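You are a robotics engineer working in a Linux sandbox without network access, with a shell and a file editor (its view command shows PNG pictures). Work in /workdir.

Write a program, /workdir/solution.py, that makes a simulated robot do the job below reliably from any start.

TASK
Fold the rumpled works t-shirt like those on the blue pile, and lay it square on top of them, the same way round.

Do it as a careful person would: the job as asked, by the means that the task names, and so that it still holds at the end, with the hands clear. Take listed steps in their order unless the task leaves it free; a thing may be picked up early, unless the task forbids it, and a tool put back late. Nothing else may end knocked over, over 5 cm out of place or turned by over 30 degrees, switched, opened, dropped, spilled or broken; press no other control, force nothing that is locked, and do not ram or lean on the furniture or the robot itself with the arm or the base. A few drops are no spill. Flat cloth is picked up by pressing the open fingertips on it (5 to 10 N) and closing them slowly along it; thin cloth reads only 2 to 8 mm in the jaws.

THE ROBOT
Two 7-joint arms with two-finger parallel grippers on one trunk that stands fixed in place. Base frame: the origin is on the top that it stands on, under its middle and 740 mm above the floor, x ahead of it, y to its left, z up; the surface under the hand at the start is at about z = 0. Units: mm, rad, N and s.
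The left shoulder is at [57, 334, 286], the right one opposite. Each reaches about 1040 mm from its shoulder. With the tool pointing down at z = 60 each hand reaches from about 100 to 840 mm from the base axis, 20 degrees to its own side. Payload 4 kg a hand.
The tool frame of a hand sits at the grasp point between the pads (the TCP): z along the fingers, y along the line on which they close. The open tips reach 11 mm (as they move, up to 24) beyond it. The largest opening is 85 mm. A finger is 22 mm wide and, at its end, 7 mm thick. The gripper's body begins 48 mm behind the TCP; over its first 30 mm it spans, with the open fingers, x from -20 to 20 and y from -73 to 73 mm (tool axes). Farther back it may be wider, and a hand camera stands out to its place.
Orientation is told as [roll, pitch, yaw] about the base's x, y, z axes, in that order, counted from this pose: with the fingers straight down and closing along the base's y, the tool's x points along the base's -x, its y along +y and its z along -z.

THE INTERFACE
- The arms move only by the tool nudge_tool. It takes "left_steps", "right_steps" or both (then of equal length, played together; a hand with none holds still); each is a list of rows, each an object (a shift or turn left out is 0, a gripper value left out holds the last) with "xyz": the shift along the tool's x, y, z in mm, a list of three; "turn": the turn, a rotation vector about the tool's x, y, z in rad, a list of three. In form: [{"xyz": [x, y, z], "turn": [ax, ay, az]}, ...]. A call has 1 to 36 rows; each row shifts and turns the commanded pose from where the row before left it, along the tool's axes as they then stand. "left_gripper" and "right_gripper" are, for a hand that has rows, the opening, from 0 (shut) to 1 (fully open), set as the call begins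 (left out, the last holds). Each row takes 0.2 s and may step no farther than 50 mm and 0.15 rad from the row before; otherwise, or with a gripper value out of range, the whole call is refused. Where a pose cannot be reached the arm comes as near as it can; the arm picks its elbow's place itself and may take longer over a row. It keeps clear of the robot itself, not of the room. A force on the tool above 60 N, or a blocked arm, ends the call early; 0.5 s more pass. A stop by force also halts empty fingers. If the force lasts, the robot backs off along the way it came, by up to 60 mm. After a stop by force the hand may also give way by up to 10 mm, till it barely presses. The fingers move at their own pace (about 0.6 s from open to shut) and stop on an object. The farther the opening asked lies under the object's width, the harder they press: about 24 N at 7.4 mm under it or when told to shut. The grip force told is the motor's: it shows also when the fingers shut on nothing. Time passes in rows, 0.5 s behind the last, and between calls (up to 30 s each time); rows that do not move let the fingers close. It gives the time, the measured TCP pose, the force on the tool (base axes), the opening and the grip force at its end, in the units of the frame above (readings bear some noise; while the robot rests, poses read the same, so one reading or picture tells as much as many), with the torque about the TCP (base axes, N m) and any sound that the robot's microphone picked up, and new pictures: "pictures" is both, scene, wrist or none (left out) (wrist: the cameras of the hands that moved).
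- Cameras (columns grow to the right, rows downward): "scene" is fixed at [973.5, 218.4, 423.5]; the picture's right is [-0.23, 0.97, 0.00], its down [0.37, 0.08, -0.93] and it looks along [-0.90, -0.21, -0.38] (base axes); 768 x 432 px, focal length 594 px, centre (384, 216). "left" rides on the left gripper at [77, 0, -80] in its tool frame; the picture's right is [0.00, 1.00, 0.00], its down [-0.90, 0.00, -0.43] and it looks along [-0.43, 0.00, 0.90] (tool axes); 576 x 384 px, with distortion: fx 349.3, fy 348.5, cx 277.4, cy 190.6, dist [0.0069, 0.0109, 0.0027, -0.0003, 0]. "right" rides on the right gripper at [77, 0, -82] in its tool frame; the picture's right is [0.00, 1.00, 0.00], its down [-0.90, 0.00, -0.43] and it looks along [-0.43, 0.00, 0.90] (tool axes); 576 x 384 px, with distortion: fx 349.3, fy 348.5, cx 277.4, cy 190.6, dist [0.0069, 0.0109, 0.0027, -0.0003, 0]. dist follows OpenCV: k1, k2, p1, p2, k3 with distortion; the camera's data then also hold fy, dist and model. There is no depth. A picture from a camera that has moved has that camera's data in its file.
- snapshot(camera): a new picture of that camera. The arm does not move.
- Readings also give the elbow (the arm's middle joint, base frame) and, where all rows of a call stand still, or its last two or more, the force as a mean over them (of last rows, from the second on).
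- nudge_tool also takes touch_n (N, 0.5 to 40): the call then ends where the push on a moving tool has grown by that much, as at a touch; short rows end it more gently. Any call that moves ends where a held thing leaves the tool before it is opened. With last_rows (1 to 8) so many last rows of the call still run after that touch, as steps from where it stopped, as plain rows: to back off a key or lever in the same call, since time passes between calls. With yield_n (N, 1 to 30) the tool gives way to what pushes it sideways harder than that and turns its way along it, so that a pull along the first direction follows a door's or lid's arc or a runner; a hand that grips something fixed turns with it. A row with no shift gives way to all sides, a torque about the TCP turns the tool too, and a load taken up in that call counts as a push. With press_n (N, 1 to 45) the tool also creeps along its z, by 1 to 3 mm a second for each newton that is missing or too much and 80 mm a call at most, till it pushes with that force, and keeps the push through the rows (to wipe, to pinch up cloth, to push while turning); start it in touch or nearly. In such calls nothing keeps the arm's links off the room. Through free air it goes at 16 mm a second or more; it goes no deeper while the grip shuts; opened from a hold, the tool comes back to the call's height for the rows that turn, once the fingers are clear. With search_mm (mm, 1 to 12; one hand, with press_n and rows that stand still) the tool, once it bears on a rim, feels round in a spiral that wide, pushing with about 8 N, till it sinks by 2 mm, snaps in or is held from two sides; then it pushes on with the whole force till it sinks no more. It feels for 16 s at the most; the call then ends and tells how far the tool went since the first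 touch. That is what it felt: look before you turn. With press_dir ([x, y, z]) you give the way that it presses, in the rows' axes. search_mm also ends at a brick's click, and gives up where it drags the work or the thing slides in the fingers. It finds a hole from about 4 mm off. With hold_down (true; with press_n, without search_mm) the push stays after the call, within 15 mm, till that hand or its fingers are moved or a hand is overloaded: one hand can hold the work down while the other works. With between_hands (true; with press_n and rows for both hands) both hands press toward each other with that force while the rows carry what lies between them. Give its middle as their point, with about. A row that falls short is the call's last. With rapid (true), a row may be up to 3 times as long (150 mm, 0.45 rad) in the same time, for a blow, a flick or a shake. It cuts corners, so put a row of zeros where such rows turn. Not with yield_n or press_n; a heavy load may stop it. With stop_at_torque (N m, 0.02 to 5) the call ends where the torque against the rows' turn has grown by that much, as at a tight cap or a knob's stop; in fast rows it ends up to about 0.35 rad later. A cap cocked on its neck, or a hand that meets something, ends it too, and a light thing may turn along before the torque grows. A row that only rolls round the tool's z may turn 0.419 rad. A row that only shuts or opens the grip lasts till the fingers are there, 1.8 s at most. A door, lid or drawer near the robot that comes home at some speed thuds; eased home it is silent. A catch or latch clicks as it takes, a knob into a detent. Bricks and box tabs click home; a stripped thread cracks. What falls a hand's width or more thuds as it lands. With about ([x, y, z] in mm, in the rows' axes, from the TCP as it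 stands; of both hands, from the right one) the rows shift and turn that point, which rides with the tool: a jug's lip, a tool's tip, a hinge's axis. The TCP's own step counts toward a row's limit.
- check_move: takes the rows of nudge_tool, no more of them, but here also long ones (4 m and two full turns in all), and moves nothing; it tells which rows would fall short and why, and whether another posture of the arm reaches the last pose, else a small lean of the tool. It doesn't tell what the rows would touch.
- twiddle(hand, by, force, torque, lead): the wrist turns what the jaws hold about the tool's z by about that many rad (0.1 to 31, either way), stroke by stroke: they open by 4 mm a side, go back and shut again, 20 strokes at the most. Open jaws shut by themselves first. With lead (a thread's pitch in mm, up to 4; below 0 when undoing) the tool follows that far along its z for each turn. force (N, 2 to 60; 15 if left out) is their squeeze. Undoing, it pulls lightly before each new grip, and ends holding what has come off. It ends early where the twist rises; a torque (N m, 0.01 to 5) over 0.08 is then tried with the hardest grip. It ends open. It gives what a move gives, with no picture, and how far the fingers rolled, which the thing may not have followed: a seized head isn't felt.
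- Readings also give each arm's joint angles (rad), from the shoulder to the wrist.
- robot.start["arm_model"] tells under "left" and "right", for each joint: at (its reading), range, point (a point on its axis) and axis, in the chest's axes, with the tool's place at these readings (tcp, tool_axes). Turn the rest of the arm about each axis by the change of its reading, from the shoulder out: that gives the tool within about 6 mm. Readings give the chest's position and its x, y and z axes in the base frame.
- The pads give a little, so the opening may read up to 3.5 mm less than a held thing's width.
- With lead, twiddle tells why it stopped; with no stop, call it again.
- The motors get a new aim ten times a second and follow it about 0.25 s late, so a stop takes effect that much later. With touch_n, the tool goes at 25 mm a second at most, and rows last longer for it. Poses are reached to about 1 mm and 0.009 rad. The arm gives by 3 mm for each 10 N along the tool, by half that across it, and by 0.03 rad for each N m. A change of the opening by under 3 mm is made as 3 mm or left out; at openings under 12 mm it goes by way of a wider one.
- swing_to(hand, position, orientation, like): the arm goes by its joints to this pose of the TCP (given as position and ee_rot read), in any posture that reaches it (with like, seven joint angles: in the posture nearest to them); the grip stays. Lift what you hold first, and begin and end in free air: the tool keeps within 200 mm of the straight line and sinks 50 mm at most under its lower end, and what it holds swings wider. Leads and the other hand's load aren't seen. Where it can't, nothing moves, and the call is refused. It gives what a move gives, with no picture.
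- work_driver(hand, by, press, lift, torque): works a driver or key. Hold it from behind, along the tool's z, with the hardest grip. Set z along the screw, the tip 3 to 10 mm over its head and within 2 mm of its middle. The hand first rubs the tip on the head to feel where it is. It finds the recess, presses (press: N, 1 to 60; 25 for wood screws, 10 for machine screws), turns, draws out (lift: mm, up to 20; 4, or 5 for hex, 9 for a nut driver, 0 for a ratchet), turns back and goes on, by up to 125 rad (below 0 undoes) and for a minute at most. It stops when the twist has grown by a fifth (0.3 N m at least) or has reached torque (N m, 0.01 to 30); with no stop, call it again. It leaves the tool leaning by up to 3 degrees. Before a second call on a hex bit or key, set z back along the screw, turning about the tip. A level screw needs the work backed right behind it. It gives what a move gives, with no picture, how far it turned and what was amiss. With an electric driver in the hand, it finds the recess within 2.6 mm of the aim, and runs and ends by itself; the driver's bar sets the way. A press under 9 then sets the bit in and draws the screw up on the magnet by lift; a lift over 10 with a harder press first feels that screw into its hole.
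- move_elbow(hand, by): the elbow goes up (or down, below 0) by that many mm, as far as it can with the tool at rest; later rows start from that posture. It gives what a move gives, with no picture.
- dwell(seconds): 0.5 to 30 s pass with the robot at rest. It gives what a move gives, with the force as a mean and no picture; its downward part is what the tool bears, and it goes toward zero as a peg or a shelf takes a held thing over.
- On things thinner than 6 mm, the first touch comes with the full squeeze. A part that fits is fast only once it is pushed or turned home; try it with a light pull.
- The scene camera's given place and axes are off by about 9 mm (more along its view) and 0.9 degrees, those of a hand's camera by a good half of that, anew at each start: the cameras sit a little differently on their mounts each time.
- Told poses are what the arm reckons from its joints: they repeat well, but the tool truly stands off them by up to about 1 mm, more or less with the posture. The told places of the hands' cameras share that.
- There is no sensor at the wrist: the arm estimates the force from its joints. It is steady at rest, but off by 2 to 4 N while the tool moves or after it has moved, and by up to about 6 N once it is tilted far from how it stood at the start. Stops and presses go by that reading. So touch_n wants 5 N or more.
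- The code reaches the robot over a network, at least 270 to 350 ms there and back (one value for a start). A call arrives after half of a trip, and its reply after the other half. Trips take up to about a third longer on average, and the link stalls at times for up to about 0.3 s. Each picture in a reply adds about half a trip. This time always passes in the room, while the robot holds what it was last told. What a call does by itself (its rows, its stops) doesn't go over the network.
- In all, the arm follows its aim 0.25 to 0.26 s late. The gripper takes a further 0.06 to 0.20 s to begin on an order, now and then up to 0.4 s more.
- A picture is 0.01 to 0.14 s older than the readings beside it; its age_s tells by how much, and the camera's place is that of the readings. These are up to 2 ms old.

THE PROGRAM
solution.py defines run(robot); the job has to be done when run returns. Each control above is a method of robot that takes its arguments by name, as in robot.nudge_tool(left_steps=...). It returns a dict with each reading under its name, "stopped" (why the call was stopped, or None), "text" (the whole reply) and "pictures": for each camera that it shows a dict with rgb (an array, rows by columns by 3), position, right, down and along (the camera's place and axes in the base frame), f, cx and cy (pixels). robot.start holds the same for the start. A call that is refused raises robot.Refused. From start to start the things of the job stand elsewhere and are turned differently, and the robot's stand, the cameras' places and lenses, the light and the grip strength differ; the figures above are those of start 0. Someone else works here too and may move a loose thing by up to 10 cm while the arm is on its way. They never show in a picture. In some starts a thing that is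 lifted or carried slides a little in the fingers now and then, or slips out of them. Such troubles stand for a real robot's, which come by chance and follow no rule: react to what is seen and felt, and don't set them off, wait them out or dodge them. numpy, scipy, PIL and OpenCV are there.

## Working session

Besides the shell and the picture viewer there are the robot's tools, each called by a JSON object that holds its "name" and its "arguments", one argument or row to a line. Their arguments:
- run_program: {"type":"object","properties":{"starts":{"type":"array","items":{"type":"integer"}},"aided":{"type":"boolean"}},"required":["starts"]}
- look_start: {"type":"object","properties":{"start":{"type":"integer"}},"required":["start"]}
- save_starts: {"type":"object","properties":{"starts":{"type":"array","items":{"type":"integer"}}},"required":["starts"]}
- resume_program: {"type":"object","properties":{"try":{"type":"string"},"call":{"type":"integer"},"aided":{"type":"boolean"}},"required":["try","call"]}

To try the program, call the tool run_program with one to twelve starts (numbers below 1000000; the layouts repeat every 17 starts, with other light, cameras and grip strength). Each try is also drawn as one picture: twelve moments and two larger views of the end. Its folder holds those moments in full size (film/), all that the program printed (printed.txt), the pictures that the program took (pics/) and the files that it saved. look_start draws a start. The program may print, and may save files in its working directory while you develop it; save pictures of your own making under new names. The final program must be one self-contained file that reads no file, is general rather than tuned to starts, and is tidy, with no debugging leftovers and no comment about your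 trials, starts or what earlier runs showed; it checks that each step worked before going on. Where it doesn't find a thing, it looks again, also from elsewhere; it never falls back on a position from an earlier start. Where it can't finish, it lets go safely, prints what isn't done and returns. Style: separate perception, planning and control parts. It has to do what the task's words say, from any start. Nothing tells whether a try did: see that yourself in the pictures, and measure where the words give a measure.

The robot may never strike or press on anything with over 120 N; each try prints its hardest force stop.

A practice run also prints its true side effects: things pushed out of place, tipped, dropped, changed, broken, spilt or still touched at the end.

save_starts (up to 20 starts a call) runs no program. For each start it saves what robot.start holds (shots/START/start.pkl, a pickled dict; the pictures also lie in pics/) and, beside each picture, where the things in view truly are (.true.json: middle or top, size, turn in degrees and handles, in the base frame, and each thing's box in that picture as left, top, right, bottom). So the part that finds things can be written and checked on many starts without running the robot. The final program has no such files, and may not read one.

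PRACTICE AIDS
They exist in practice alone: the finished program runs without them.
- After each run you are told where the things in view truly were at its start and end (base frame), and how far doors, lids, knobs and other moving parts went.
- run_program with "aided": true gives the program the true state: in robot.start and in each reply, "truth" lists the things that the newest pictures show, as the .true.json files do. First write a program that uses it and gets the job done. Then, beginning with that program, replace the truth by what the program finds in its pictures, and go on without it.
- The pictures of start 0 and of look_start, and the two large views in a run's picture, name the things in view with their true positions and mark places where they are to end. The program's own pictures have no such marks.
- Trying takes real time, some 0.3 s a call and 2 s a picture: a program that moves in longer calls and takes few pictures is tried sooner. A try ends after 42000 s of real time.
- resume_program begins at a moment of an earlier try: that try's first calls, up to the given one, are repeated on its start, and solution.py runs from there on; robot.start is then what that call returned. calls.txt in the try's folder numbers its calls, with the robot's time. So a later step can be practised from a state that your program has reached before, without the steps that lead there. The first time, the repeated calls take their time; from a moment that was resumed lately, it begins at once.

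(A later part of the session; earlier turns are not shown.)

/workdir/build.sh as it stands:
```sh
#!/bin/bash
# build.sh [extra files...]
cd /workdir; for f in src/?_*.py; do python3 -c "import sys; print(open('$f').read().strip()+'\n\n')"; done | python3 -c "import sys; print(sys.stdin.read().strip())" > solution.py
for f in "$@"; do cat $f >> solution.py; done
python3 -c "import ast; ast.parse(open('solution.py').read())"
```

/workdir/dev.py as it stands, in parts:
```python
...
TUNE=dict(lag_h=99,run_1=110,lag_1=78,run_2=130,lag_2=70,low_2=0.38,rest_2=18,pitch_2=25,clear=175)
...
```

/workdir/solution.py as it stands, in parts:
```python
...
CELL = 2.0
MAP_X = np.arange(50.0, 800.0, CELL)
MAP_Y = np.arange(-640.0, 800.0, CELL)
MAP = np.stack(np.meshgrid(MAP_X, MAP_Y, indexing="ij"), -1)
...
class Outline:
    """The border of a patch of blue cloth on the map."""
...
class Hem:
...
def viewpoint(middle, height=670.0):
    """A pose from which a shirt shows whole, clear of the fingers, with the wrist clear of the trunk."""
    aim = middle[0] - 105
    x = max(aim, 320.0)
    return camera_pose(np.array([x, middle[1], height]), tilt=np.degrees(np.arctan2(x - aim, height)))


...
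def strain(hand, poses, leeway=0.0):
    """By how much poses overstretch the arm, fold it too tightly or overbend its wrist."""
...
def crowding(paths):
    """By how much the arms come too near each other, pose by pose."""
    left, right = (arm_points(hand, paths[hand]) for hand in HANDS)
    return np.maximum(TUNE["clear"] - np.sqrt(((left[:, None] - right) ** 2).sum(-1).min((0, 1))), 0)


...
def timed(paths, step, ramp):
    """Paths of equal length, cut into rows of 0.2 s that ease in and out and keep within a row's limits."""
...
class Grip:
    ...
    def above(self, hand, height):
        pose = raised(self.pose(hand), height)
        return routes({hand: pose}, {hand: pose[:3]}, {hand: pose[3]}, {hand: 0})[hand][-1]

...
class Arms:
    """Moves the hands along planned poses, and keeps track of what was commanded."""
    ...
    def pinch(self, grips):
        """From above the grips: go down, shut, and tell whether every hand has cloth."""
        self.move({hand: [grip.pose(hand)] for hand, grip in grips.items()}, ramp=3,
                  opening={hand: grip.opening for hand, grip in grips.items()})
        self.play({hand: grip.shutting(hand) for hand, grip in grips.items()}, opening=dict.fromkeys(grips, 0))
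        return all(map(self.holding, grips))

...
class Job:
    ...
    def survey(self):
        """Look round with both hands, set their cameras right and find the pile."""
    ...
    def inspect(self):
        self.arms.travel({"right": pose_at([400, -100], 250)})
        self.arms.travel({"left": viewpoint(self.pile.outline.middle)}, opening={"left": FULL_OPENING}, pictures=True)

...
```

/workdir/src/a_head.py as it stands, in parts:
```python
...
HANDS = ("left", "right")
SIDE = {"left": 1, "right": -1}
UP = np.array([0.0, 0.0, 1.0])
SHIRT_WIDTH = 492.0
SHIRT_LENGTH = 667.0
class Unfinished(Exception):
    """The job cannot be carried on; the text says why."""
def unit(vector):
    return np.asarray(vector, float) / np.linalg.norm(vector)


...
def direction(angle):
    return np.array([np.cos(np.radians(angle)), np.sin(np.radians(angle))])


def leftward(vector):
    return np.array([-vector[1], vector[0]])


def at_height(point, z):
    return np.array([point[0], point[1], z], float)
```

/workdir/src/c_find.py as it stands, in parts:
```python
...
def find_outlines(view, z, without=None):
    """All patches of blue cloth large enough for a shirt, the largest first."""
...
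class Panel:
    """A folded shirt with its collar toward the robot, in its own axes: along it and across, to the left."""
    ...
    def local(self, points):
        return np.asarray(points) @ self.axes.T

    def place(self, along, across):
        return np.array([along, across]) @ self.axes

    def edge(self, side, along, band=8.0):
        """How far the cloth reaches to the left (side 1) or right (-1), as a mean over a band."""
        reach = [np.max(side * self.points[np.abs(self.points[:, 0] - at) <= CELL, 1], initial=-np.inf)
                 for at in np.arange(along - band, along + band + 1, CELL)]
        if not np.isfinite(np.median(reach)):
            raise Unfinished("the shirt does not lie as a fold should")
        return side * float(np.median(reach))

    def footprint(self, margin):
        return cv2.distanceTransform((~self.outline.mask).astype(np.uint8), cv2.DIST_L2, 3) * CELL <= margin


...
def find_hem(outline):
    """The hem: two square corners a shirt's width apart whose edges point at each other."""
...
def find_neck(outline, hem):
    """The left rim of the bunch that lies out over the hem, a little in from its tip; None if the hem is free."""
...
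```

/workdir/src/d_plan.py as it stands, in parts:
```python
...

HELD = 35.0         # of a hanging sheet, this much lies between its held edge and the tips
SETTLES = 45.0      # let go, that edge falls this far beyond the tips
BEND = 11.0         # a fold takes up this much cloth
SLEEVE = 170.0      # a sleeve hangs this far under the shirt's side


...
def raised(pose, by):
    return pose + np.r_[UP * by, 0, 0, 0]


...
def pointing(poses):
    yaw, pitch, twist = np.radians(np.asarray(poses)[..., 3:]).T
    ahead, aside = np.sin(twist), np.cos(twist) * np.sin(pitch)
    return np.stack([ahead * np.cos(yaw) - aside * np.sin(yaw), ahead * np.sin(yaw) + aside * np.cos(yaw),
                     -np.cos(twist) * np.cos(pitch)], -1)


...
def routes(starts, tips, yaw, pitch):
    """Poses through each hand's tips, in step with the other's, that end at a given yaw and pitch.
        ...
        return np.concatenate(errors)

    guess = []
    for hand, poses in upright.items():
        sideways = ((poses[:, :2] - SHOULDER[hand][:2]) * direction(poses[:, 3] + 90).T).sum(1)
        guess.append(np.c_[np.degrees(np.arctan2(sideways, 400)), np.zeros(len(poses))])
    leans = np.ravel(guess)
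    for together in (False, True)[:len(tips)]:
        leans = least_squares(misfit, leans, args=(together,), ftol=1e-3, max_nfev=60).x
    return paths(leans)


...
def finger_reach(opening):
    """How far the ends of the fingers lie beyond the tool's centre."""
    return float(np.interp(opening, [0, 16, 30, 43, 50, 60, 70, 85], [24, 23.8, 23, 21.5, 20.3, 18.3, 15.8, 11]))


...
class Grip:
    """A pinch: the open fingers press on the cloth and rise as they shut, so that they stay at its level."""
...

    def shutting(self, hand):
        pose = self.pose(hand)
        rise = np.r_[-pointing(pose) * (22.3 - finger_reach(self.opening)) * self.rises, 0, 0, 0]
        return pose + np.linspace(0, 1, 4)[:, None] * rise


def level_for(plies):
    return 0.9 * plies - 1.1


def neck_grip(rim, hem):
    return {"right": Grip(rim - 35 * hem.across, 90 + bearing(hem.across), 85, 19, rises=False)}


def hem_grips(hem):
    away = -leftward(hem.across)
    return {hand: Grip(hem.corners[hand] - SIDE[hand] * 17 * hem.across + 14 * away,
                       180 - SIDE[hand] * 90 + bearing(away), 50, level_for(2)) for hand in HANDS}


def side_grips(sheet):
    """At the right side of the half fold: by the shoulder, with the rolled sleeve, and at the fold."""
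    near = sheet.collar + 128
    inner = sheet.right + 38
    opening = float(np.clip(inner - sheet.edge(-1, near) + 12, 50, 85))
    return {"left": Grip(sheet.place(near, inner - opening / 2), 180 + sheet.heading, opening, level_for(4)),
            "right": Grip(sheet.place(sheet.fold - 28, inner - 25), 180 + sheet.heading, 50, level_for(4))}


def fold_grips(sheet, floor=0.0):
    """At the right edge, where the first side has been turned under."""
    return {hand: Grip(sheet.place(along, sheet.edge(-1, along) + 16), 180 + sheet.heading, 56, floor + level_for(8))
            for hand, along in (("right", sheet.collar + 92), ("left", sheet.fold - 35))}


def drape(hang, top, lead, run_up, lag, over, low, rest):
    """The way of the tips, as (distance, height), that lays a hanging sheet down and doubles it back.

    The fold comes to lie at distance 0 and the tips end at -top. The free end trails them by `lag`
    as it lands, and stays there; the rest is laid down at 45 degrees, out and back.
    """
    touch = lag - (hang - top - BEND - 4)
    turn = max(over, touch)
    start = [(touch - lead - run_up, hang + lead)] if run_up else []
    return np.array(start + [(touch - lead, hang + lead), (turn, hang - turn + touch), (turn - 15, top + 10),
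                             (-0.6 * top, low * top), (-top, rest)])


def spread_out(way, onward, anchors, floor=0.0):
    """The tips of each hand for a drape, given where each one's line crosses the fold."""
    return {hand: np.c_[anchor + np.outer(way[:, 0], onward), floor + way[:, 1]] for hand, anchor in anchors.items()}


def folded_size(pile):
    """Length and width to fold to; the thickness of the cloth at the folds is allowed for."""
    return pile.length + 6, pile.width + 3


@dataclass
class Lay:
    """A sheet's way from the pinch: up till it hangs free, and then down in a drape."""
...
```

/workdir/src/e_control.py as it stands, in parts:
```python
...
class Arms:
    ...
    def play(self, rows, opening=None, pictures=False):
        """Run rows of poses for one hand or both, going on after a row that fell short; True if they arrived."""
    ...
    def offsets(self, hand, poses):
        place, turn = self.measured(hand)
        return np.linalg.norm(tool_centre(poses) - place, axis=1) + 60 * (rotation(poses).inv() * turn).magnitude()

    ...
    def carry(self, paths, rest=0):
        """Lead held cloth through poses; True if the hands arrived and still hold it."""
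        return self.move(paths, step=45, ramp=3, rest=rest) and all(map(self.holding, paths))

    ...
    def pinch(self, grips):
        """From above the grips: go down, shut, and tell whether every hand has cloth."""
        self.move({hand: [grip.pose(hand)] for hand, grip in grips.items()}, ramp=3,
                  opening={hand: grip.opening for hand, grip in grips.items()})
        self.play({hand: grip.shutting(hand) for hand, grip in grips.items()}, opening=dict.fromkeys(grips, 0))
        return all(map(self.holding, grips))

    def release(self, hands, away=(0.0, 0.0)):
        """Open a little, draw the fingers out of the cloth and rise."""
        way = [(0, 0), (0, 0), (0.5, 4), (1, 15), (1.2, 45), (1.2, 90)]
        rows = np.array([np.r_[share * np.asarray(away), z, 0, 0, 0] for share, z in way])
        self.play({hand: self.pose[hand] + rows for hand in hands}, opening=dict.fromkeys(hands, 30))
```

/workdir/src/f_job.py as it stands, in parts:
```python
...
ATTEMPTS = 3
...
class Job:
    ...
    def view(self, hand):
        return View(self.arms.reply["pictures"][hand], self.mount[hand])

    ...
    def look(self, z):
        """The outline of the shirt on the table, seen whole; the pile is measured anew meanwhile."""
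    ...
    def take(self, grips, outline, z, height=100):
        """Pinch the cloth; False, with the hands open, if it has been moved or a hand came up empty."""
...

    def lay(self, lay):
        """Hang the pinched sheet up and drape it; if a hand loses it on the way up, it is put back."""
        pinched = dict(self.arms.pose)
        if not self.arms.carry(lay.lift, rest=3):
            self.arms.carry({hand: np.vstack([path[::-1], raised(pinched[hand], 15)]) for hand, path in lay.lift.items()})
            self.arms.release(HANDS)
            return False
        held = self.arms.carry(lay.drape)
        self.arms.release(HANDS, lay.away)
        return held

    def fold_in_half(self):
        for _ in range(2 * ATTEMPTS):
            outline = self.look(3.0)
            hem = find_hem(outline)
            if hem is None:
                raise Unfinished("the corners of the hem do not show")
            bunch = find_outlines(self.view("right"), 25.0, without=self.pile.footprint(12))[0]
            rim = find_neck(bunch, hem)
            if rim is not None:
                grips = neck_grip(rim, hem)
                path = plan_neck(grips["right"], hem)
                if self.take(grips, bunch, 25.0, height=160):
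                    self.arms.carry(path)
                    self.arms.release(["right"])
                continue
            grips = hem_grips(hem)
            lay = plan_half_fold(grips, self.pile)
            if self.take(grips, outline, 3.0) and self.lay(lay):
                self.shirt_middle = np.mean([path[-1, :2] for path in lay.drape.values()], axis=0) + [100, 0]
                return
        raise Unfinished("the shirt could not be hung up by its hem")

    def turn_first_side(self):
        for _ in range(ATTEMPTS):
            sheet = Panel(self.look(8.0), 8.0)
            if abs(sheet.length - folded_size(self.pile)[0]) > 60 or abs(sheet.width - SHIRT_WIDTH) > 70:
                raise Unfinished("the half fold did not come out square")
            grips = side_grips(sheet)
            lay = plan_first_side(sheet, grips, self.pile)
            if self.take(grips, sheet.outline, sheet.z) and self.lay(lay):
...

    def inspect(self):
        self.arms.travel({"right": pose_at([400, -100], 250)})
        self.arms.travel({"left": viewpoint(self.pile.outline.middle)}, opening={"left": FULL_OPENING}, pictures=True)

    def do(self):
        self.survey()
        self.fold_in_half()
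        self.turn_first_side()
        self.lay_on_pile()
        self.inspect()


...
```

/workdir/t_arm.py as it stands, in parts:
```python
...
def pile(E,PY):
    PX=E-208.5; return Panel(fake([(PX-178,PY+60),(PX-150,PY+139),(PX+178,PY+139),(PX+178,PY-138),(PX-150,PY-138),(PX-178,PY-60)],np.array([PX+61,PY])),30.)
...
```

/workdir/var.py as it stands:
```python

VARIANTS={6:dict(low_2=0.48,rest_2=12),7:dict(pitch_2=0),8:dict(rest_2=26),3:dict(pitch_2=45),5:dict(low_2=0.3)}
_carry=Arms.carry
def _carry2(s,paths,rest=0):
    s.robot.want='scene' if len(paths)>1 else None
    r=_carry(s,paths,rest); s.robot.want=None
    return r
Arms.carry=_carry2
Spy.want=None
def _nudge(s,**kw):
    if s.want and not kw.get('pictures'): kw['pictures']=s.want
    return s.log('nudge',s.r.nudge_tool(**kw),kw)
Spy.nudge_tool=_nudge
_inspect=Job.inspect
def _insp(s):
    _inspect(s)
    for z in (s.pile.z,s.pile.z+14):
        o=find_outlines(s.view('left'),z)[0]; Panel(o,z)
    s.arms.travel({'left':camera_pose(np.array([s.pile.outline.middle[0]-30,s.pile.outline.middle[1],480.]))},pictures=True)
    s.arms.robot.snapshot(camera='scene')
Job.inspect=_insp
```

View /workdir/tmp/m.png

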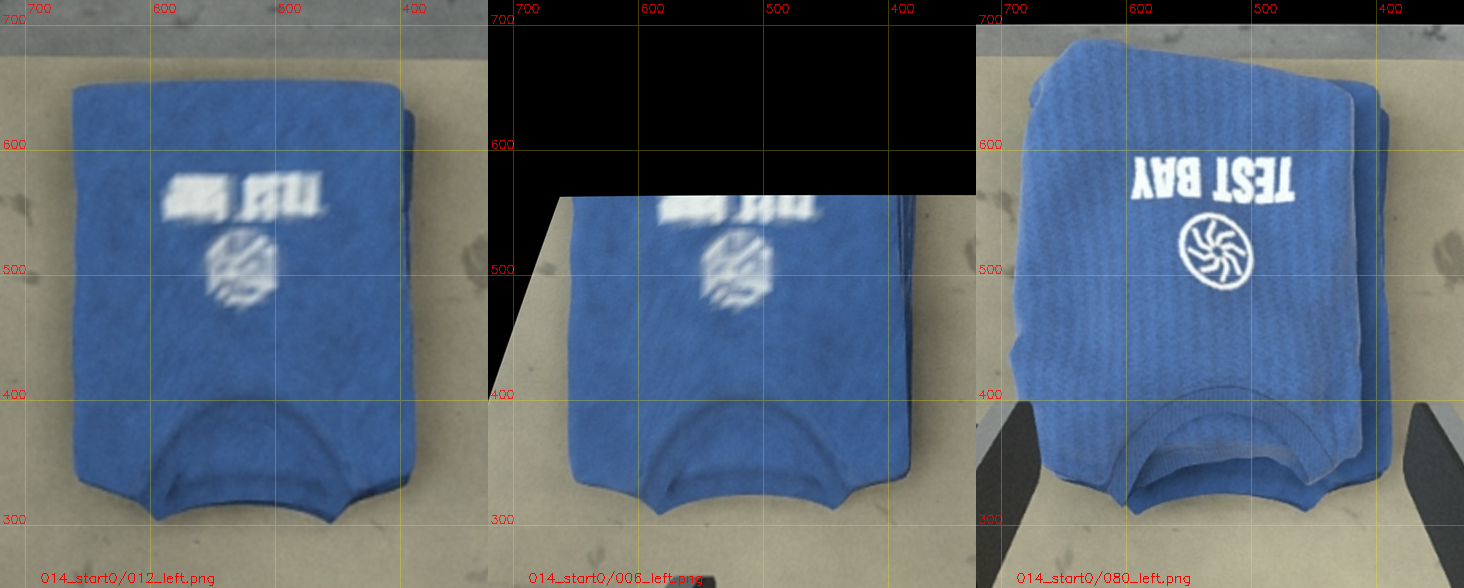

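```bash
cd /workdir && cp -r src tmp/src_planB && python3 - <<'E'
import re
p='src/d_plan.py'; s=open(p).read()
s=s.replace('''HELD = 35.0         # of a hanging sheet, this much lies between its held edge and the tips
SETTLES = 45.0      # let go, that edge falls this far beyond the tips
BEND = 11.0         # a fold takes up this much cloth
SLEEVE = 170.0      # a sleeve hangs this far under the shirt's side
''','''BEND = 15.0         # a fold takes up this much cloth
SLEEVE = 125.0      # a sleeve hangs less than this far under the shirt's side
UNROLLS = 25.0      # a crease that has been pinched and hung comes to lie this much farther out
''')
a=s.index('    def shutting(self, hand):'); b=s.index('def level_for')
s=s[:a]+'''    def shut(self, hand):
        pose = self.pose(hand)
        return pose - np.r_[pointing(pose) * (22.3 - finger_reach(self.opening) if self.rises else 1), 0, 0, 0]


'''+s[b:]
a=s.index('def side_grips'); 
s=s[:a]+'''def side_grips(sheet):
    """At the left side of the half fold: at the fold, and behind the shoulder together with the rolled sleeve."""
    along = {"right": sheet.collar + TUNE["near_1"], "left": sheet.fold - 28}
    outer = sheet.edge(1, along["right"])
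    inner = min(sheet.neck + SHIRT_WIDTH / 2, sheet.left + 5, outer + 5) - TUNE["deep_1"]
    opening = float(np.clip(outer + 12 - inner, 56, 85))
    return {hand: Grip(sheet.place(along[hand], inner + opening / 2), 180 + sheet.heading, opening, level_for(4))
            for hand in HANDS}


def crease_grips(sheet):
    """At the crease of the first side: at the fold, and just far enough from the collar to take the hem too."""
    hem = 2 * sheet.length - SHIRT_LENGTH
    along = {"right": sheet.collar + np.clip(hem + TUNE["near_2"], 72, 125), "left": sheet.fold - TUNE["far_2"]}
    return {hand: Grip(sheet.place(along[hand], sheet.edge(1, along[hand]) - TUNE["in_2"]), 180 + sheet.heading, TUNE["open_2"], level_for(8))
            for hand in HANDS}


def drape(hang, top, lead, lag, over, rest):
    """The way of the tips, as (distance, height), that lays a hanging sheet down and doubles it back.

    The fold comes to lie at distance 0 and the tips end at -top. The free end trails them by `lag`
    as it lands, and stays there; the rest is laid down at 45 degrees, out and back.
    """
    touch = lag - (hang - top - BEND)
    turn = max(over, touch)
    return np.array([(touch - lead, hang + lead), (turn, hang - turn + touch), (turn - 15, top + 10),
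                     (-0.6 * top, 0.48 * top), (-top, rest)])


def spread_out(way, onward, anchors, floor=0.0):
    """The tips of each hand along a way of (distance, height), given where each one's line has distance 0."""
    return {hand: np.c_[anchor + np.outer(way[:, 0], onward), floor + way[:, 1]] for hand, anchor in anchors.items()}


def folded_size(pile):
    """Length and width to fold to; the thickness of the cloth at the folds is allowed for."""
    return pile.length + 6, pile.width + 4


@dataclass
class Lay:
    """A sheet's way from the pinch, in stages: up till it hangs free, then down; and how the hands draw out of it."""
    lift: list
    down: list
    away: np.ndarray


def plan_lay(grips, hoist, tips, yaw, pitch):
    """Hoist holds two points for each hand, half way up and right up; tips holds the drape."""
    starts = {hand: grip.shut(hand) for hand, grip in grips.items()}
    paths = routes(starts, {hand: np.vstack([starts[hand][:3] + 60 * UP, hoist[hand], tips[hand]]) for hand in grips}, yaw, pitch)
    stops = (hoist["left"][0], tips["left"][0], tips["left"][2])
    cuts = [1 + int(np.argmin(np.linalg.norm(paths["left"][:, :3] - stop, axis=1))) for stop in stops]
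    stages = [dict(zip(paths, parts)) for parts in zip(*(np.split(path, cuts) for path in paths.values()))]
    return Lay(stages[:2], stages[2:], 8 * unit((tips["left"][-1] - tips["left"][-2])[:2]))


def plan_half_fold(grips, pile):
    fold = min(585.0, pile.place(pile.fold, pile.neck)[0] + 14)
    middle = min(-50.0, pile.outline.points[:, 1].min() - 305)
    span = np.linalg.norm(grips["left"].point - grips["right"].point) - 3
    anchors = {hand: np.array([fold, middle + SIDE[hand] * span / 2]) for hand in HANDS}
    hang = SHIRT_LENGTH - 26
    way = drape(hang, hang - folded_size(pile)[0] - BEND, lead=57, lag=TUNE["lag_h"], over=30, rest=5)
    hoist = spread_out(np.array([(390 - fold, 365), (400 - fold, way[0, 1])]), direction(0), anchors)
    return plan_lay(grips, hoist, spread_out(way, direction(0), anchors), {"left": 90, "right": 270}, dict.fromkeys(HANDS, 0))


def plan_first_side(sheet, grips, pile):
    """Turn the left side over onto the back, in a low arc that leaves the rest lying."""
    crease = folded_size(pile)[1] / 2 - TUNE["unrolls"]
    grip = grips["left"]
    pinched = sheet.local(grip.point)[1] - sheet.neck
    held, dragged = pinched - grip.opening / 2, grip.opening / 2 - 8
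    travel = pinched - (dragged + 2 * crease - held + 2)
    flap = held - crease
    way = np.array([(0.06 * travel, 0.38 * flap), (0.35 * travel, 0.85 * flap), (0.7 * travel, 0.76 * flap), (travel, 18)])
    tips = spread_out(way, -sheet.axes[1], {hand: grip.point for hand, grip in grips.items()})
    paths = routes({hand: grip.shut(hand) for hand, grip in grips.items()}, tips,
                   {hand: grip.yaw for hand, grip in grips.items()}, dict.fromkeys(HANDS, 0))
    return Lay([], [paths], -20 * sheet.axes[1])


def plan_last_drape(sheet, grips, pile):
    """Hung up by its crease, the shirt is draped on the pile, face up and with its second side turned under."""
    to_middle = np.mean([sheet.local(grip.point)[1] for grip in grips.values()]) + TUNE["in_2"] - 16 - sheet.neck
    half = folded_size(pile)[1] / 2
    way = drape(to_middle + SHIRT_WIDTH / 2, to_middle + half, lead=SLEEVE, lag=TUNE["lag_2"], over=0, rest=TUNE["rest_2"])
    shift = (pile.collar + pile.fold - sheet.collar - sheet.fold) / 2
    anchors = {hand: pile.place(sheet.local(grip.point)[0] + shift, (pile.left + pile.right) / 2 + half)
               for hand, grip in grips.items()}
    tips = spread_out(way, pile.axes[1], anchors, pile.z + 6)
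    hoist = {hand: np.array([at_height(grip.point, 0.7 * tips[hand][0, 2]),
                             at_height(grip.point + 0.25 * (tips[hand][0, :2] - grip.point), tips[hand][0, 2])])
             for hand, grip in grips.items()}
    return plan_lay(grips, hoist, tips, dict.fromkeys(HANDS, 180 + pile.heading), dict.fromkeys(HANDS, -TUNE["pitch_2"]))


def plan_neck(grip, hem):
    away = -leftward(hem.across)
    tips = [at_height(grip.point + away * by, z) for by, z in ((60, 92), (180, 127), (290, 85))]
    return Lay([], [routes({"right": grip.shut("right")}, {"right": tips}, {"right": grip.yaw}, {"right": 0})], np.zeros(2))
'''
open(p,'w').write(s)

p='src/e_control.py'; s=open(p).read()
s=s.replace('''        self.play({hand: grip.shutting(hand) for hand, grip in grips.items()}, opening=dict.fromkeys(grips, 0))
''','''        self.play({hand: self.pose[hand][None] for hand in grips}, opening=dict.fromkeys(grips, 18))
        self.play({hand: grip.shut(hand)[None] for hand, grip in grips.items()}, opening=dict.fromkeys(grips, 0))
''')
s=s.replace('''        way = [(0, 0), (0, 0), (0.5, 4), (1, 15), (1.2, 45), (1.2, 90)]''','''        way = [(0, 0), (0.5, 4), (1, 15), (1.2, 45), (1.2, 90)]''')
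open(p,'w').write(s)

p='src/f_job.py'; s=open(p).read()
a=s.index('    def lay(self, lay):'); b=s.index('    def inspect')
s=s[:a]+'''    def lay(self, lay):
        """Hang the pinched sheet up and lay it down; if a hand loses it on the way up, it is put back."""
        hands = list(lay.down[0])
        back = {hand: raised(self.arms.pose[hand], 15)[None] for hand in hands}
        for stage in lay.lift:
            held = self.arms.carry(stage, rest=3 if stage is lay.lift[-1] else 0)
            for hand, path in stage.items():
                done = 1 + int(np.argmin(self.arms.offsets(hand, path)))
                back[hand] = np.vstack([path[:done][::-1], back[hand]])
            if not held:
                self.arms.carry(back)
                self.arms.release(hands)
                return False
        held = all([self.arms.carry(stage) for stage in lay.down])
        self.arms.release(hands, lay.away)
        return held

    def fold_in_half(self):
        for _ in range(2 * ATTEMPTS):
            outline = self.look(3.0)
            hem = find_hem(outline)
            if hem is None:
                raise Unfinished("the corners of the hem do not show")
            bunch = find_outlines(self.view("right"), 25.0, without=self.pile.footprint(12))[0]
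            rim = find_neck(bunch, hem)
            if rim is not None:
                grips = neck_grip(rim, hem)
                lay = plan_neck(grips["right"], hem)
                if self.take(grips, bunch, 25.0, height=160):
                    self.lay(lay)
                continue
            grips = hem_grips(hem)
            lay = plan_half_fold(grips, self.pile)
            if self.take(grips, outline, 3.0) and self.lay(lay):
                self.shirt_middle = np.mean([path[-1, :2] for path in lay.down[-1].values()], axis=0) + [100, 0]
                return
        raise Unfinished("the shirt could not be hung up by its hem")

    def fold_first_side(self):
        for _ in range(ATTEMPTS):
            sheet = Panel(self.look(8.0), 8.0)
            if abs(sheet.length - folded_size(self.pile)[0]) > 60 or abs(sheet.width - SHIRT_WIDTH) > 70:
                raise Unfinished("the half fold did not come out square")
            grips = side_grips(sheet)
            lay = plan_first_side(sheet, grips, self.pile)
            if self.take(grips, sheet.outline, sheet.z) and self.lay(lay):
                return
        raise Unfinished("the first side could not be turned over")

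    def lay_on_pile(self):
        for _ in range(ATTEMPTS):
            sheet = Panel(self.look(12.0), 12.0)
            grips = crease_grips(sheet)
            lay = plan_last_drape(sheet, grips, self.pile)
            if self.take(grips, sheet.outline, sheet.z) and self.lay(lay):
                return
        raise Unfinished("the shirt could not be laid on the pile")

'''+s[b:]
s=s.replace('self.turn_first_side()','self.fold_first_side()')
open(p,'w').write(s)
p='dev.py'; s=open(p).read()
s=re.sub(r'TUNE=dict\(.*\)','TUNE=dict(lag_h=99,near_1=138,deep_1=42,unrolls=25,near_2=30,far_2=32,in_2=16,open_2=56,lag_2=55,rest_2=20,pitch_2=20,clear=175)',s)
open(p,'w').write(s)
E
cat t_plan.py; cat t_arm.py | head -60
```

```text
import time,sys
exec(open('solution.py').read())
def pile(E,PY):
    PX=E-208.5; return Panel(fake([(PX-178,PY+60),(PX-150,PY+139),(PX+178,PY+139),(PX+178,PY-138),(PX-150,PY-138),(PX-178,PY-60)],np.array([PX+61,PY])),30.)
def show(name,lay,v):
    out=[]
    for part in (lay.lift,lay.drape):
        r=timed({h:np.array(p) for h,p in part.items()},45,3); out.append(len(r['left']))
    print(name,'rows',out,'strain',[round(float(strain(h,np.vstack([lay.lift[h],lay.drape[h]])).max()),1) for h in HANDS],'crowd %.0f'%max(crowding(lay.lift).max(),crowding(lay.drape).max()))
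    if v and name in sys.argv:
        for part in (lay.lift,lay.drape):
            for a,b in list(zip(part['left'],part['right']))[::-2][::-1]: print('   ',np.round(a).astype(int),np.round(b).astype(int))
            print()
for E,PY in ((685,524),(585,524),(585,374),(685,374)):
    p=pile(E,PY); v=len(sys.argv)>1 and '%d,%d'%(E,PY) in sys.argv
    u=direction(97); hem=Hem({'left':np.array([230,270.]),'right':np.array([230,270.])-490*u},u,490)
    t=time.time(); g=hem_grips(hem); show('H',plan_half_fold(g,p),v); print(time.time()-t)
    xf=min(585,p.fold+8); xn=xf-362
    sh=Panel(fake([(xn,-20),(xn+75,150),(xf,150),(xf,-340),(xf-80,-340),(xf-80,-385),(xn+130,-385),(xn+75,-340),(xn,-170)]),8.)
    g=side_grips(sh); show('G1',plan_first_side(sh,g,p),v)
    sh=Panel(fake([(xn,20),(xn+75,190),(xf,190),(xf,-195),(xn+35,-195),(xn,-130)],np.array([xn+240,-55.])),12.)
    g=fold_grips(sh); t=time.time(); show('G2',plan_last_drape(sh,g,p),v); print(time.time()-t)
import time,sys
exec(open('solution.py').read())
import kin
def pile(E,PY):
    PX=E-208.5; return Panel(fake([(PX-178,PY+60),(PX-150,PY+139),(PX+178,PY+139),(PX+178,PY-138),(PX-150,PY-138),(PX-178,PY-60)],np.array([PX+61,PY])),30.)
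def ik(h,pose,q,it=30): return kin.ARM[h].ik(tool_centre(pose),rotation(pose).as_matrix(),q,it)
def elbow(h,q): return kin.ARM[h].fk(q)[2][3]
if __name__=='__main__':
    p=pile(685,524); xf=585; xn=xf-362
    sh=Panel(fake([(xn,20),(xn+75,190),(xf,190),(xf,-195),(xn+35,-195),(xn,-130)],np.array([xn+240,-55.])),12.)
    g=fold_grips(sh); lay=plan_last_drape(sh,g,p)
    for h,seed in (('right',[0,0.3,0,1.4,0,1.4,0]),('left',[0.9,1.2,0,0.5,0,1.4,0.9]),('left',[0.9,1.2,0.6,0.5,-0.6,1.4,0.9]),('left',[0.9,1.2,-0.6,0.5,0.6,1.4,0.9])):
        path=np.vstack([lay.lift[h],lay.drape[h]]); q=ik(h,path[0],seed,100)[0]; print(h)
        for i,(a,b) in enumerate(zip(path,path[1:])):
            for x in np.linspace(a,b,4)[1:]: q,e,r=ik(h,x,q)
            if i%4==0: print('  ',tool_centre(b).round(),elbow(h,q).round(),(q*100).round(),round(e))
```

```bash
cd /workdir && cat > air.py <<'E'

# air run: the cloth is never touched; later outlines are made up
VARIANTS={}
_play=Arms.play
def _airplay(s,rows,opening=None,pictures=False):
    rows={h:np.c_[p[:,:2],np.maximum(p[:,2],95),p[:,3:]] for h,p in rows.items()}
    return _play(s,rows,opening,pictures and (len(s.__dict__.setdefault('np',[]))<7) and not s.np.append(1))
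Arms.play=_airplay
Arms.holding=lambda s,h:True
def fake(poly,logo=None):
    m=np.zeros(MAP.shape[:2],np.uint8); P=np.array(poly,float); cv2.fillPoly(m,[np.round(np.c_[(P[:,1]-MAP_Y[0])/CELL,(P[:,0]-MAP_X[0])/CELL]).astype(np.int32)],1)
    o=Outline(m,np.ones_like(m,bool),np.zeros(m.shape+(3,),np.uint8)); o.logo=logo; return o
def fake_half(pile):
    xf=min(600,pile.place(pile.fold,pile.neck)[0]+25); xn=xf-364; m=min(-50,pile.outline.points[:,1].min()-305)-6
    return Panel(fake(np.array([(xn,78),(xn+60,243),(xn+110,243),(xn+130,275),(xf-80,275),(xf-80,243),(xf,243),(xf,-240),(xf-80,-240),(xf-80,-285),(xn+130,-285),(xn+60,-240),(xn,-78)])+[0,m]),8.)
def fake_flipped(pile):
    xf=min(600,pile.place(pile.fold,pile.neck)[0]+25); xn=xf-364; m=min(-50,pile.outline.points[:,1].min()-305)+25
    return Panel(fake(np.array([(xn,78),(xn+30,116),(xf,116),(xf,-240),(xf-80,-240),(xf-80,-285),(xn+130,-285),(xn+60,-240),(xn,-78)])+[0,m]),12.)
def _do(s):
    s.survey(); A=s.arms
    def take(grips,h=100):
        A.travel({hand: grips[hand].above(hand,h) for hand in ('right','left') if hand in grips}); A.pinch(grips); print('      grips',*[g.pose(hand) for hand,g in grips.items()])
    def look(m): A.travel({"left": viewpoint(s.pile.outline.middle), "right": viewpoint(m)})
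    o=s.look(3.); hem=find_hem(o); print('hem',hem,o.whole)
    g=hem_grips(hem); take(g); s.lay(plan_half_fold(g,s.pile))
    sh=fake_half(s.pile); look(sh.outline.middle); g=side_grips(sh); take(g); s.lay(plan_first_side(sh,g,s.pile))
    sh=fake_flipped(s.pile); look(sh.outline.middle); g=crease_grips(sh); take(g); s.lay(plan_last_drape(sh,g,s.pile)); s.inspect()
Job.do=_do
E
cat > t_plan.py <<'E'
import time,sys
exec(open('solution.py').read())
Panel.__init__=_Panel
def pile(E,PY):
    PX=E-208.5; return Panel(fake([(PX-178,PY+60),(PX-150,PY+139),(PX+178,PY+139),(PX+178,PY-138),(PX-150,PY-138),(PX-178,PY-60)],np.array([PX+61,PY])),30.)
def show(name,lay,v,g):
    st=lay.lift+lay.down; prev={h:g[h].shut(h) for h in g}; out=[]
    for part in st:
        r=timed({h:np.vstack([prev[h],p]) for h,p in part.items()},45,3); out.append(len(r['left'])); prev={h:p[-1] for h,p in part.items()}
    print(name,'rows',out,'strain',[round(float(strain(h,np.vstack([p[h] for p in st])).max()),1) for h in HANDS],'crowd %.0f'%max(crowding(p).max() for p in st),'grips',*[np.round(g[h].pose(h)).astype(int) for h in HANDS])
    if v and name in sys.argv:
        for part in st:
            for a,b in list(zip(part['left'],part['right']))[::-2][::-1]: print('   ',np.round(a).astype(int),np.round(b).astype(int))
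            print()
for E,PY in ((685,524),(585,524),(585,374),(685,374)):
    p=pile(E,PY); v=len(sys.argv)>1 and '%d,%d'%(E,PY) in sys.argv; print(E,PY)
    u=direction(97); hem=Hem({'left':np.array([230,270.]),'right':np.array([230,270.])-490*u},u,490)
    t=time.time(); g=hem_grips(hem); show('H',plan_half_fold(g,p),v,g)
    sh=fake_half(p); g=side_grips(sh); show('G1',plan_first_side(sh,g,p),v,g)
    sh=fake_flipped(p); g=crease_grips(sh); show('G2',plan_last_drape(sh,g,p),v,g); print('%.1f s'%(time.time()-t))
E
./build.sh dev.py air.py && python3 t_plan.py 685,524 G1 G2
```

```text
685 524
H rows [12, 13, 15, 11] strain [0.3, 0.3] crowd 0 grips [244 267 -12  97   0  20] [ 302 -198  -17  277    0    0]
G1 rows [8] strain [0.0, 0.0] crowd 52 grips [572 190 -24 180   0   0] [374 190 -24 180   0   0]
    [572 179  33 180   0   0] [374 179  33 180   0   0]
    [572 126  75 180   0   0] [374 126  75 180   0   0]
    [572  63  67 180   0   0] [374  63  67 180   0   0]
    [572   8  18 180   0   0] [374   8  18 180   0   0]

G2 rows [11, 14, 9, 10] strain [0.2, 2.3] crowd 3 grips [568  76 -13 180   0   0] [327  76 -13 180   0   0]
    [568  76  20 180   1   0] [327  76  20 180  -1   0]
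    [568  76  95 180   2   0] [327  76  95 180  -5  -1]
    [568  76 184 180   3  -1] [327  76 184 180  -8   0]
    [568  76 273 180   4  -2] [327  76 273 180 -12   0]
    [568  76 363 180   5  -4] [327  76 363 180 -16   0]

    [572 103 401 180   6  -7] [331 103 401 180 -19   0]
    [579 157 479 180   8 -15] [338 157 479 180 -25   0]
    [589 230 518 180   6 -20] [348 230 518 180 -32   1]
    [601 322 518 180   3 -21] [360 322 518 180 -44   2]
    [614 414 518 180  -1 -22] [373 414 518 180 -57   4]
    [626 506 518 180  -7 -24] [385 506 518 180 -70   3]

    [626 538 486 180  -9 -19] [385 538 486 180 -72   3]
    [626 602 422 180 -12 -12] [385 602 422 180 -80  -1]
    [626 666 358 180 -13  -8] [385 666 358 180 -89 -10]
    [626 651 298 180 -13  -3] [385 651 298 180 -78  -8]

    [626 617 263 180 -13  -2] [385 617 263 180 -67  -6]
    [626 549 192 180 -14   0] [385 549 192 180 -50  -3]
    [626 481 123 180 -15  -1] [385 481 123 180 -37  -2]
    [626 414  56 180 -17  -1] [385 414  56 180 -27  -1]

1.4 s
585 524
H rows [12, 13, 15, 11] strain [0.3, 0.3] crowd 0 grips [244 267 -12  97   0  20] [ 302 -198  -17  277    0    0]
G1 rows [8] strain [0.0, 0.0] crowd 45 grips [552 190 -24 180   0   0] [354 190 -24 180   0   0]
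G2 rows [11, 14, 9, 10] strain [0.2, 0.7] crowd 3 grips [548  76 -13 180   0   0] [307  76 -13 180   0   0]
1.7 s
585 374
H rows [12, 13, 15, 11] strain [0.3, 0.3] crowd 0 grips [244 267 -12  97   0  20] [ 302 -198  -17  277    0    0]
G1 rows [8] strain [0.0, 0.0] crowd 44 grips [550 171 -24 180   0   0] [352 171 -24 180   0   0]
G2 rows [11, 11, 9, 10] strain [0.2, 0.2] crowd 1 grips [546  56 -13 180   0   0] [305  56 -13 180   0   0]
1.4 s
685 374
H rows [12, 13, 15, 11] strain [0.3, 0.3] crowd 0 grips [244 267 -12  97   0  20] [ 302 -198  -17  277    0    0]
G1 rows [8] strain [0.0, 0.0] crowd 51 grips [572 171 -24 180   0   0] [374 171 -24 180   0   0]
G2 rows [11, 11, 9, 10] strain [0.2, 0.2] crowd 1 grips [568  56 -13 180   0   0] [327  56 -13 180   0   0]
1.5 s
```

```bash
cd /workdir && python3 - <<'E'
p='src/d_plan.py'; s=open(p).read()
s=s.replace('''        leans = least_squares(misfit, leans, args=(together,), ftol=1e-3, max_nfev=60).x
''','''        leans = least_squares(misfit, leans + 1, args=(together,), ftol=1e-3, max_nfev=60).x
''')
open(p,'w').write(s)
E
./build.sh dev.py air.py && cat > t5.py <<'E'
exec(open('solution.py').read())
for near,far in (('right','left'),('left','right')):
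  for xf in (572,552):
    for y in (190,120,60,8):
        P={near:Grip(np.array([xf-198.,y]),180,85,2.5).pose(near)[None],far:Grip(np.array([xf,y*1.]),180,85,2.5).pose(far)[None]}
        print(near,xf,y,'dist %.0f'%(175-crowding(P)[0]),P['right'][0],P['left'][0])
E
python3 t5.py; python3 t_plan.py 685,524 G1 | head -10
```

```text
right 572 190 dist 153 [374.  190.  -24.5 180.    0.    0. ] [572.  190.  -24.5 180.    0.    0. ]
right 572 120 dist 151 [374.  120.  -24.5 180.    0.    0. ] [572.  120.  -24.5 180.    0.    0. ]
right 572 60 dist 149 [374.   60.  -24.5 180.    0.    0. ] [572.   60.  -24.5 180.    0.    0. ]
right 572 8 dist 147 [374.    8.  -24.5 180.    0.    0. ] [572.    8.  -24.5 180.    0.    0. ]
right 552 190 dist 158 [354.  190.  -24.5 180.    0.    0. ] [552.  190.  -24.5 180.    0.    0. ]
right 552 120 dist 156 [354.  120.  -24.5 180.    0.    0. ] [552.  120.  -24.5 180.    0.    0. ]
right 552 60 dist 154 [354.   60.  -24.5 180.    0.    0. ] [552.   60.  -24.5 180.    0.    0. ]
right 552 8 dist 153 [354.    8.  -24.5 180.    0.    0. ] [552.    8.  -24.5 180.    0.    0. ]
left 572 190 dist 132 [575.9 190.  -23.7 180.    0.   -4. ] [374.  190.  -24.5 180.    0.    0. ]
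left 572 120 dist 143 [572.  120.  -24.5 180.    0.    0. ] [374.  120.  -24.5 180.    0.    0. ]
left 572 60 dist 144 [572.   60.  -24.5 180.    0.    0. ] [374.   60.  -24.5 180.    0.    0. ]
left 572 8 dist 146 [572.    8.  -24.5 180.    0.    0. ] [374.    8.  -24.5 180.    0.    0. ]
left 552 190 dist 148 [552.  190.  -24.5 180.    0.    0. ] [354.  190.  -24.5 180.    0.    0. ]
left 552 120 dist 149 [552.  120.  -24.5 180.    0.    0. ] [354.  120.  -24.5 180.    0.    0. ]
left 552 60 dist 151 [552.   60.  -24.5 180.    0.    0. ] [354.   60.  -24.5 180.    0.    0. ]
left 552 8 dist 152 [552.    8.  -24.5 180.    0.    0. ] [354.    8.  -24.5 180.    0.    0. ]
685 524
H rows [12, 13, 15, 11] strain [0.4, 0.2] crowd 0 grips [244 267 -12  97   0  20] [ 302 -198  -17  277    0    0]
G1 rows [8] strain [0.0, 0.0] crowd 1 grips [572 190 -24 180   0   0] [374 190 -24 180   0   0]
    [572 179  33 180   3   2] [374 179  33 180  -4  -4]
    [572 126  75 180   4   2] [374 126  75 180  -5  -5]
    [572  63  67 180   3   2] [374  63  67 180  -4  -4]
    [572   8  18 180   1   3] [374   8  18 180  -2  -5]

G2 rows [11, 14, 9, 10] strain [0.2, 2.4] crowd 3 grips [568  76 -13 180   0   0] [327  76 -13 180   0   0]
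1.9 s
```

```bash
cd /workdir && sed -i 's/^VARIANTS=.*/VARIANTS={}/' var.py && ./build.sh dev.py var.py
```

```text
(no output)
```

{"name": "run_program", "arguments": {
  "starts": [0,9,13,3,4,8],
  "aided": true
}}

```text
start 0: the program ran to its end; ended at 202 s after 70 calls; force stops 1, the hardest at 69 N; side effects: none; picture: runs/015_start0/film.png
truly, at the start (base frame, mm): works t-shirt middle [460.0, 43.0, 12.0], its own corners (two of the hem, then the upper outer ends) [[426.0, 261.0, 2.0], [362.0, -232.0, 2.0], [508.0, 23.0, 34.0], [608.0, 26.0, 28.0]], the middle of its top edge [281.0, 155.0, 2.0], 37% lying open; folded works t-shirt middle [477.0, 524.0, 29.0], turned 91.0 degrees; folded works t-shirt middle [459.0, 519.0, 9.0], turned 89.0 degrees
truly, at the end (base frame, mm): works t-shirt middle [506.0, 535.0, 52.0], its own corners (two of the hem, then the upper outer ends) [[340.0, 504.0, 41.0], [370.0, 610.0, 41.0], [506.0, 510.0, 40.0], [428.0, 558.0, 42.0]], the middle of its top edge [325.0, 549.0, 41.0], 28% lying open; folded works t-shirt middle [477.0, 524.0, 29.0], turned 91.0 degrees; folded works t-shirt middle [459.0, 519.0, 9.0], turned 89.0 degrees
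      OFF left [ 3.6 -0.5  5.7] 1.0 deg [442.6 246.6 -17.   78.6   0.    0. ]
      OFF right [2.8 0.9 4.9] 0.8 deg [ 352.4 -198.7  -17.   258.6    0.     0. ]
      cloth [[340, 504, 41], [370, 610, 41], [506, 510, 40], [428, 558, 42]] neck [325.0, 549.0, 41.0] top 84.0 c [506.0, 535.0, 52.0] size None

start 9: the program ran to its end; ended at 203 s after 68 calls; force stops 0; side effects: none; picture: runs/015_start9/film.png
truly, at the start (base frame, mm): works t-shirt middle [366.0, 43.0, 12.0], its own corners (two of the hem, then the upper outer ends) [[263.0, 238.0, 2.0], [362.0, -250.0, 2.0], [418.0, 39.0, 34.0], [512.0, 74.0, 28.0]], the middle of its top edge [161.0, 91.0, 2.0], 37% lying open; folded works t-shirt middle [376.0, 524.0, 29.0], turned 91.0 degrees; folded works t-shirt middle [359.0, 519.0, 9.0], turned 89.0 degrees
truly, at the end (base frame, mm): works t-shirt middle [408.0, 520.0, 53.0], its own corners (two of the hem, then the upper outer ends) [[251.0, 435.0, 41.0], [255.0, 580.0, 41.0], [388.0, 517.0, 40.0], [386.0, 496.0, 41.0]], the middle of its top edge [226.0, 539.0, 41.0], 29% lying open; folded works t-shirt middle [376.0, 524.0, 29.0], turned 91.0 degrees; folded works t-shirt middle [359.0, 519.0, 9.0], turned 89.0 degrees
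      OFF left [ 1.4 -0.8  4.1] 0.7 deg [285.6 236.4 -15.3  97.3   0.    8. ]
      OFF right [2.2 0.8 4.7] 1.0 deg [ 344.  -221.2  -17.   277.3    0.     0. ]
      cloth [[251, 435, 41], [255, 580, 41], [388, 517, 40], [386, 496, 41]] neck [226.0, 539.0, 41.0] top 90.0 c [408.0, 520.0, 53.0] size None

start 13: the program ran to its end; ended at 197 s after 69 calls; force stops 0; side effects: none; picture: runs/015_start13/film.png
truly, at the start (base frame, mm): works t-shirt middle [370.0, 29.0, 12.0], its own corners (two of the hem, then the upper outer ends) [[242.0, 209.0, 2.0], [405.0, -261.0, 2.0], [421.0, 32.0, 34.0], [510.0, 79.0, 28.0]], the middle of its top edge [160.0, 49.0, 2.0], 37% lying open; folded works t-shirt middle [427.0, 474.0, 29.0], turned 91.0 degrees; folded works t-shirt middle [409.0, 469.0, 9.0], turned 89.0 degrees
truly, at the end (base frame, mm): works t-shirt middle [499.0, 479.0, 55.0], its own corners (two of the hem, then the upper outer ends) [[508.0, 591.0, 53.0], [508.0, 471.0, 51.0], [467.0, 479.0, 40.0], [434.0, 463.0, 60.0]], the middle of its top edge [286.0, 487.0, 41.0], 31% lying open; folded works t-shirt middle [427.0, 474.0, 29.0], turned 91.0 degrees; folded works t-shirt middle [409.0, 469.0, 9.0], turned 89.0 degrees
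      OFF left [ 2.1 -0.5  4.4] 0.5 deg [264.2 214.1 -15.3 104.    0.    8. ]
      OFF right [2.8 1.1 4.8] 0.8 deg [ 375.6 -233.1  -17.   284.     0.     0. ]
      cloth [[508, 591, 53], [508, 471, 51], [467, 479, 40], [434, 463, 60]] neck [286.0, 487.0, 41.0] top 95.0 c [499.0, 479.0, 55.0] size None

start 3: the program ran to its end; ended at 204 s after 74 calls; force stops 0; side effects: none; picture: runs/015_start3/film.png
truly, at the start (base frame, mm): works t-shirt middle [476.0, -84.0, 12.0], its own corners (two of the hem, then the upper outer ends) [[431.0, 132.0, 2.0], [390.0, -364.0, 2.0], [524.0, -102.0, 34.0], [624.0, -95.0, 28.0]], the middle of its top edge [292.0, 20.0, 2.0], 37% lying open; folded works t-shirt middle [477.0, 374.0, 29.0], turned 91.0 degrees; folded works t-shirt middle [459.0, 369.0, 9.0], turned 89.0 degrees
truly, at the end (base frame, mm): works t-shirt middle [496.0, 368.0, 51.0], its own corners (two of the hem, then the upper outer ends) [[389.0, 286.0, 41.0], [343.0, 475.0, 41.0], [457.0, 356.0, 40.0], [487.0, 353.0, 51.0]], the middle of its top edge [315.0, 372.0, 41.0], 30% lying open; folded works t-shirt middle [477.0, 374.0, 29.0], turned 91.0 degrees; folded works t-shirt middle [459.0, 369.0, 9.0], turned 89.0 degrees
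      OFF left [ 3.1 -1.2  5.6] 0.9 deg [450.  116.  -17.   81.2   0.    0. ]
      OFF right [ 2.9 -0.4  4.9] 1.0 deg [ 380.8 -331.3  -17.   261.2    0.     0. ]
      cloth [[389, 286, 41], [343, 475, 41], [457, 356, 40], [487, 353, 51]] neck [315.0, 372.0, 41.0] top 92.0 c [496.0, 368.0, 51.0] size None

start 4: the program ran to its end; ended at 202 s after 72 calls; force stops 0; side effects: none; picture: runs/015_start4/film.png
truly, at the start (base frame, mm): works t-shirt middle [325.0, -102.0, 12.0], its own corners (two of the hem, then the upper outer ends) [[245.0, 103.0, 2.0], [288.0, -393.0, 2.0], [376.0, -112.0, 34.0], [473.0, -88.0, 28.0]], the middle of its top edge [126.0, -32.0, 2.0], 37% lying open; folded works t-shirt middle [377.0, 374.0, 29.0], turned 91.0 degrees; folded works t-shirt middle [359.0, 369.0, 9.0], turned 89.0 degrees
truly, at the end (base frame, mm): works t-shirt middle [403.0, 379.0, 53.0], its own corners (two of the hem, then the upper outer ends) [[246.0, 341.0, 41.0], [292.0, 428.0, 40.0], [383.0, 356.0, 40.0], [353.0, 359.0, 40.0]], the middle of its top edge [214.0, 382.0, 41.0], 29% lying open; folded works t-shirt middle [377.0, 374.0, 29.0], turned 91.0 degrees; folded works t-shirt middle [359.0, 369.0, 9.0], turned 89.0 degrees
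      OFF left [ 2.5 -1.7  4.9] 0.6 deg [269.6  97.8 -17.   89.8   0.    0. ]
      OFF right [ 0.1 -0.   4.3] 0.3 deg [ 268.  -346.4   -9.8  269.8    0.   -28. ]
      cloth [[246, 341, 41], [292, 428, 40], [383, 356, 40], [353, 359, 40]] neck [214.0, 382.0, 41.0] top 88.0 c [403.0, 379.0, 53.0] size None

start 8: the program ran to its end; ended at 199 s after 72 calls; force stops 0; side effects: none; picture: runs/015_start8/film.png
truly, at the start (base frame, mm): works t-shirt middle [492.0, -51.0, 12.0], its own corners (two of the hem, then the upper outer ends) [[408.0, 153.0, 2.0], [459.0, -342.0, 2.0], [542.0, -60.0, 34.0], [639.0, -34.0, 28.0]], the middle of its top edge [292.0, 17.0, 2.0], 36% lying open; folded works t-shirt middle [476.0, 424.0, 29.0], turned 91.0 degrees; folded works t-shirt middle [459.0, 419.0, 9.0], turned 89.0 degrees
truly, at the end (base frame, mm): works t-shirt middle [497.0, 428.0, 53.0], its own corners (two of the hem, then the upper outer ends) [[401.0, 286.0, 41.0], [361.0, 486.0, 40.0], [471.0, 426.0, 40.0], [478.0, 385.0, 40.0]], the middle of its top edge [314.0, 443.0, 41.0], 28% lying open; folded works t-shirt middle [476.0, 424.0, 29.0], turned 91.0 degrees; folded works t-shirt middle [459.0, 419.0, 9.0], turned 89.0 degrees
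      OFF left [ 2.8 -0.7  4.7] 0.6 deg [429.4 145.1 -17.   91.4   0.    0. ]
      OFF right [2.8 0.3 5.1] 0.6 deg [ 440.9 -309.   -17.   271.4    0.     0. ]
      cloth [[401, 286, 41], [361, 486, 40], [471, 426, 40], [478, 385, 40]] neck [314.0, 443.0, 41.0] top 83.0 c [497.0, 428.0, 53.0] size None
```

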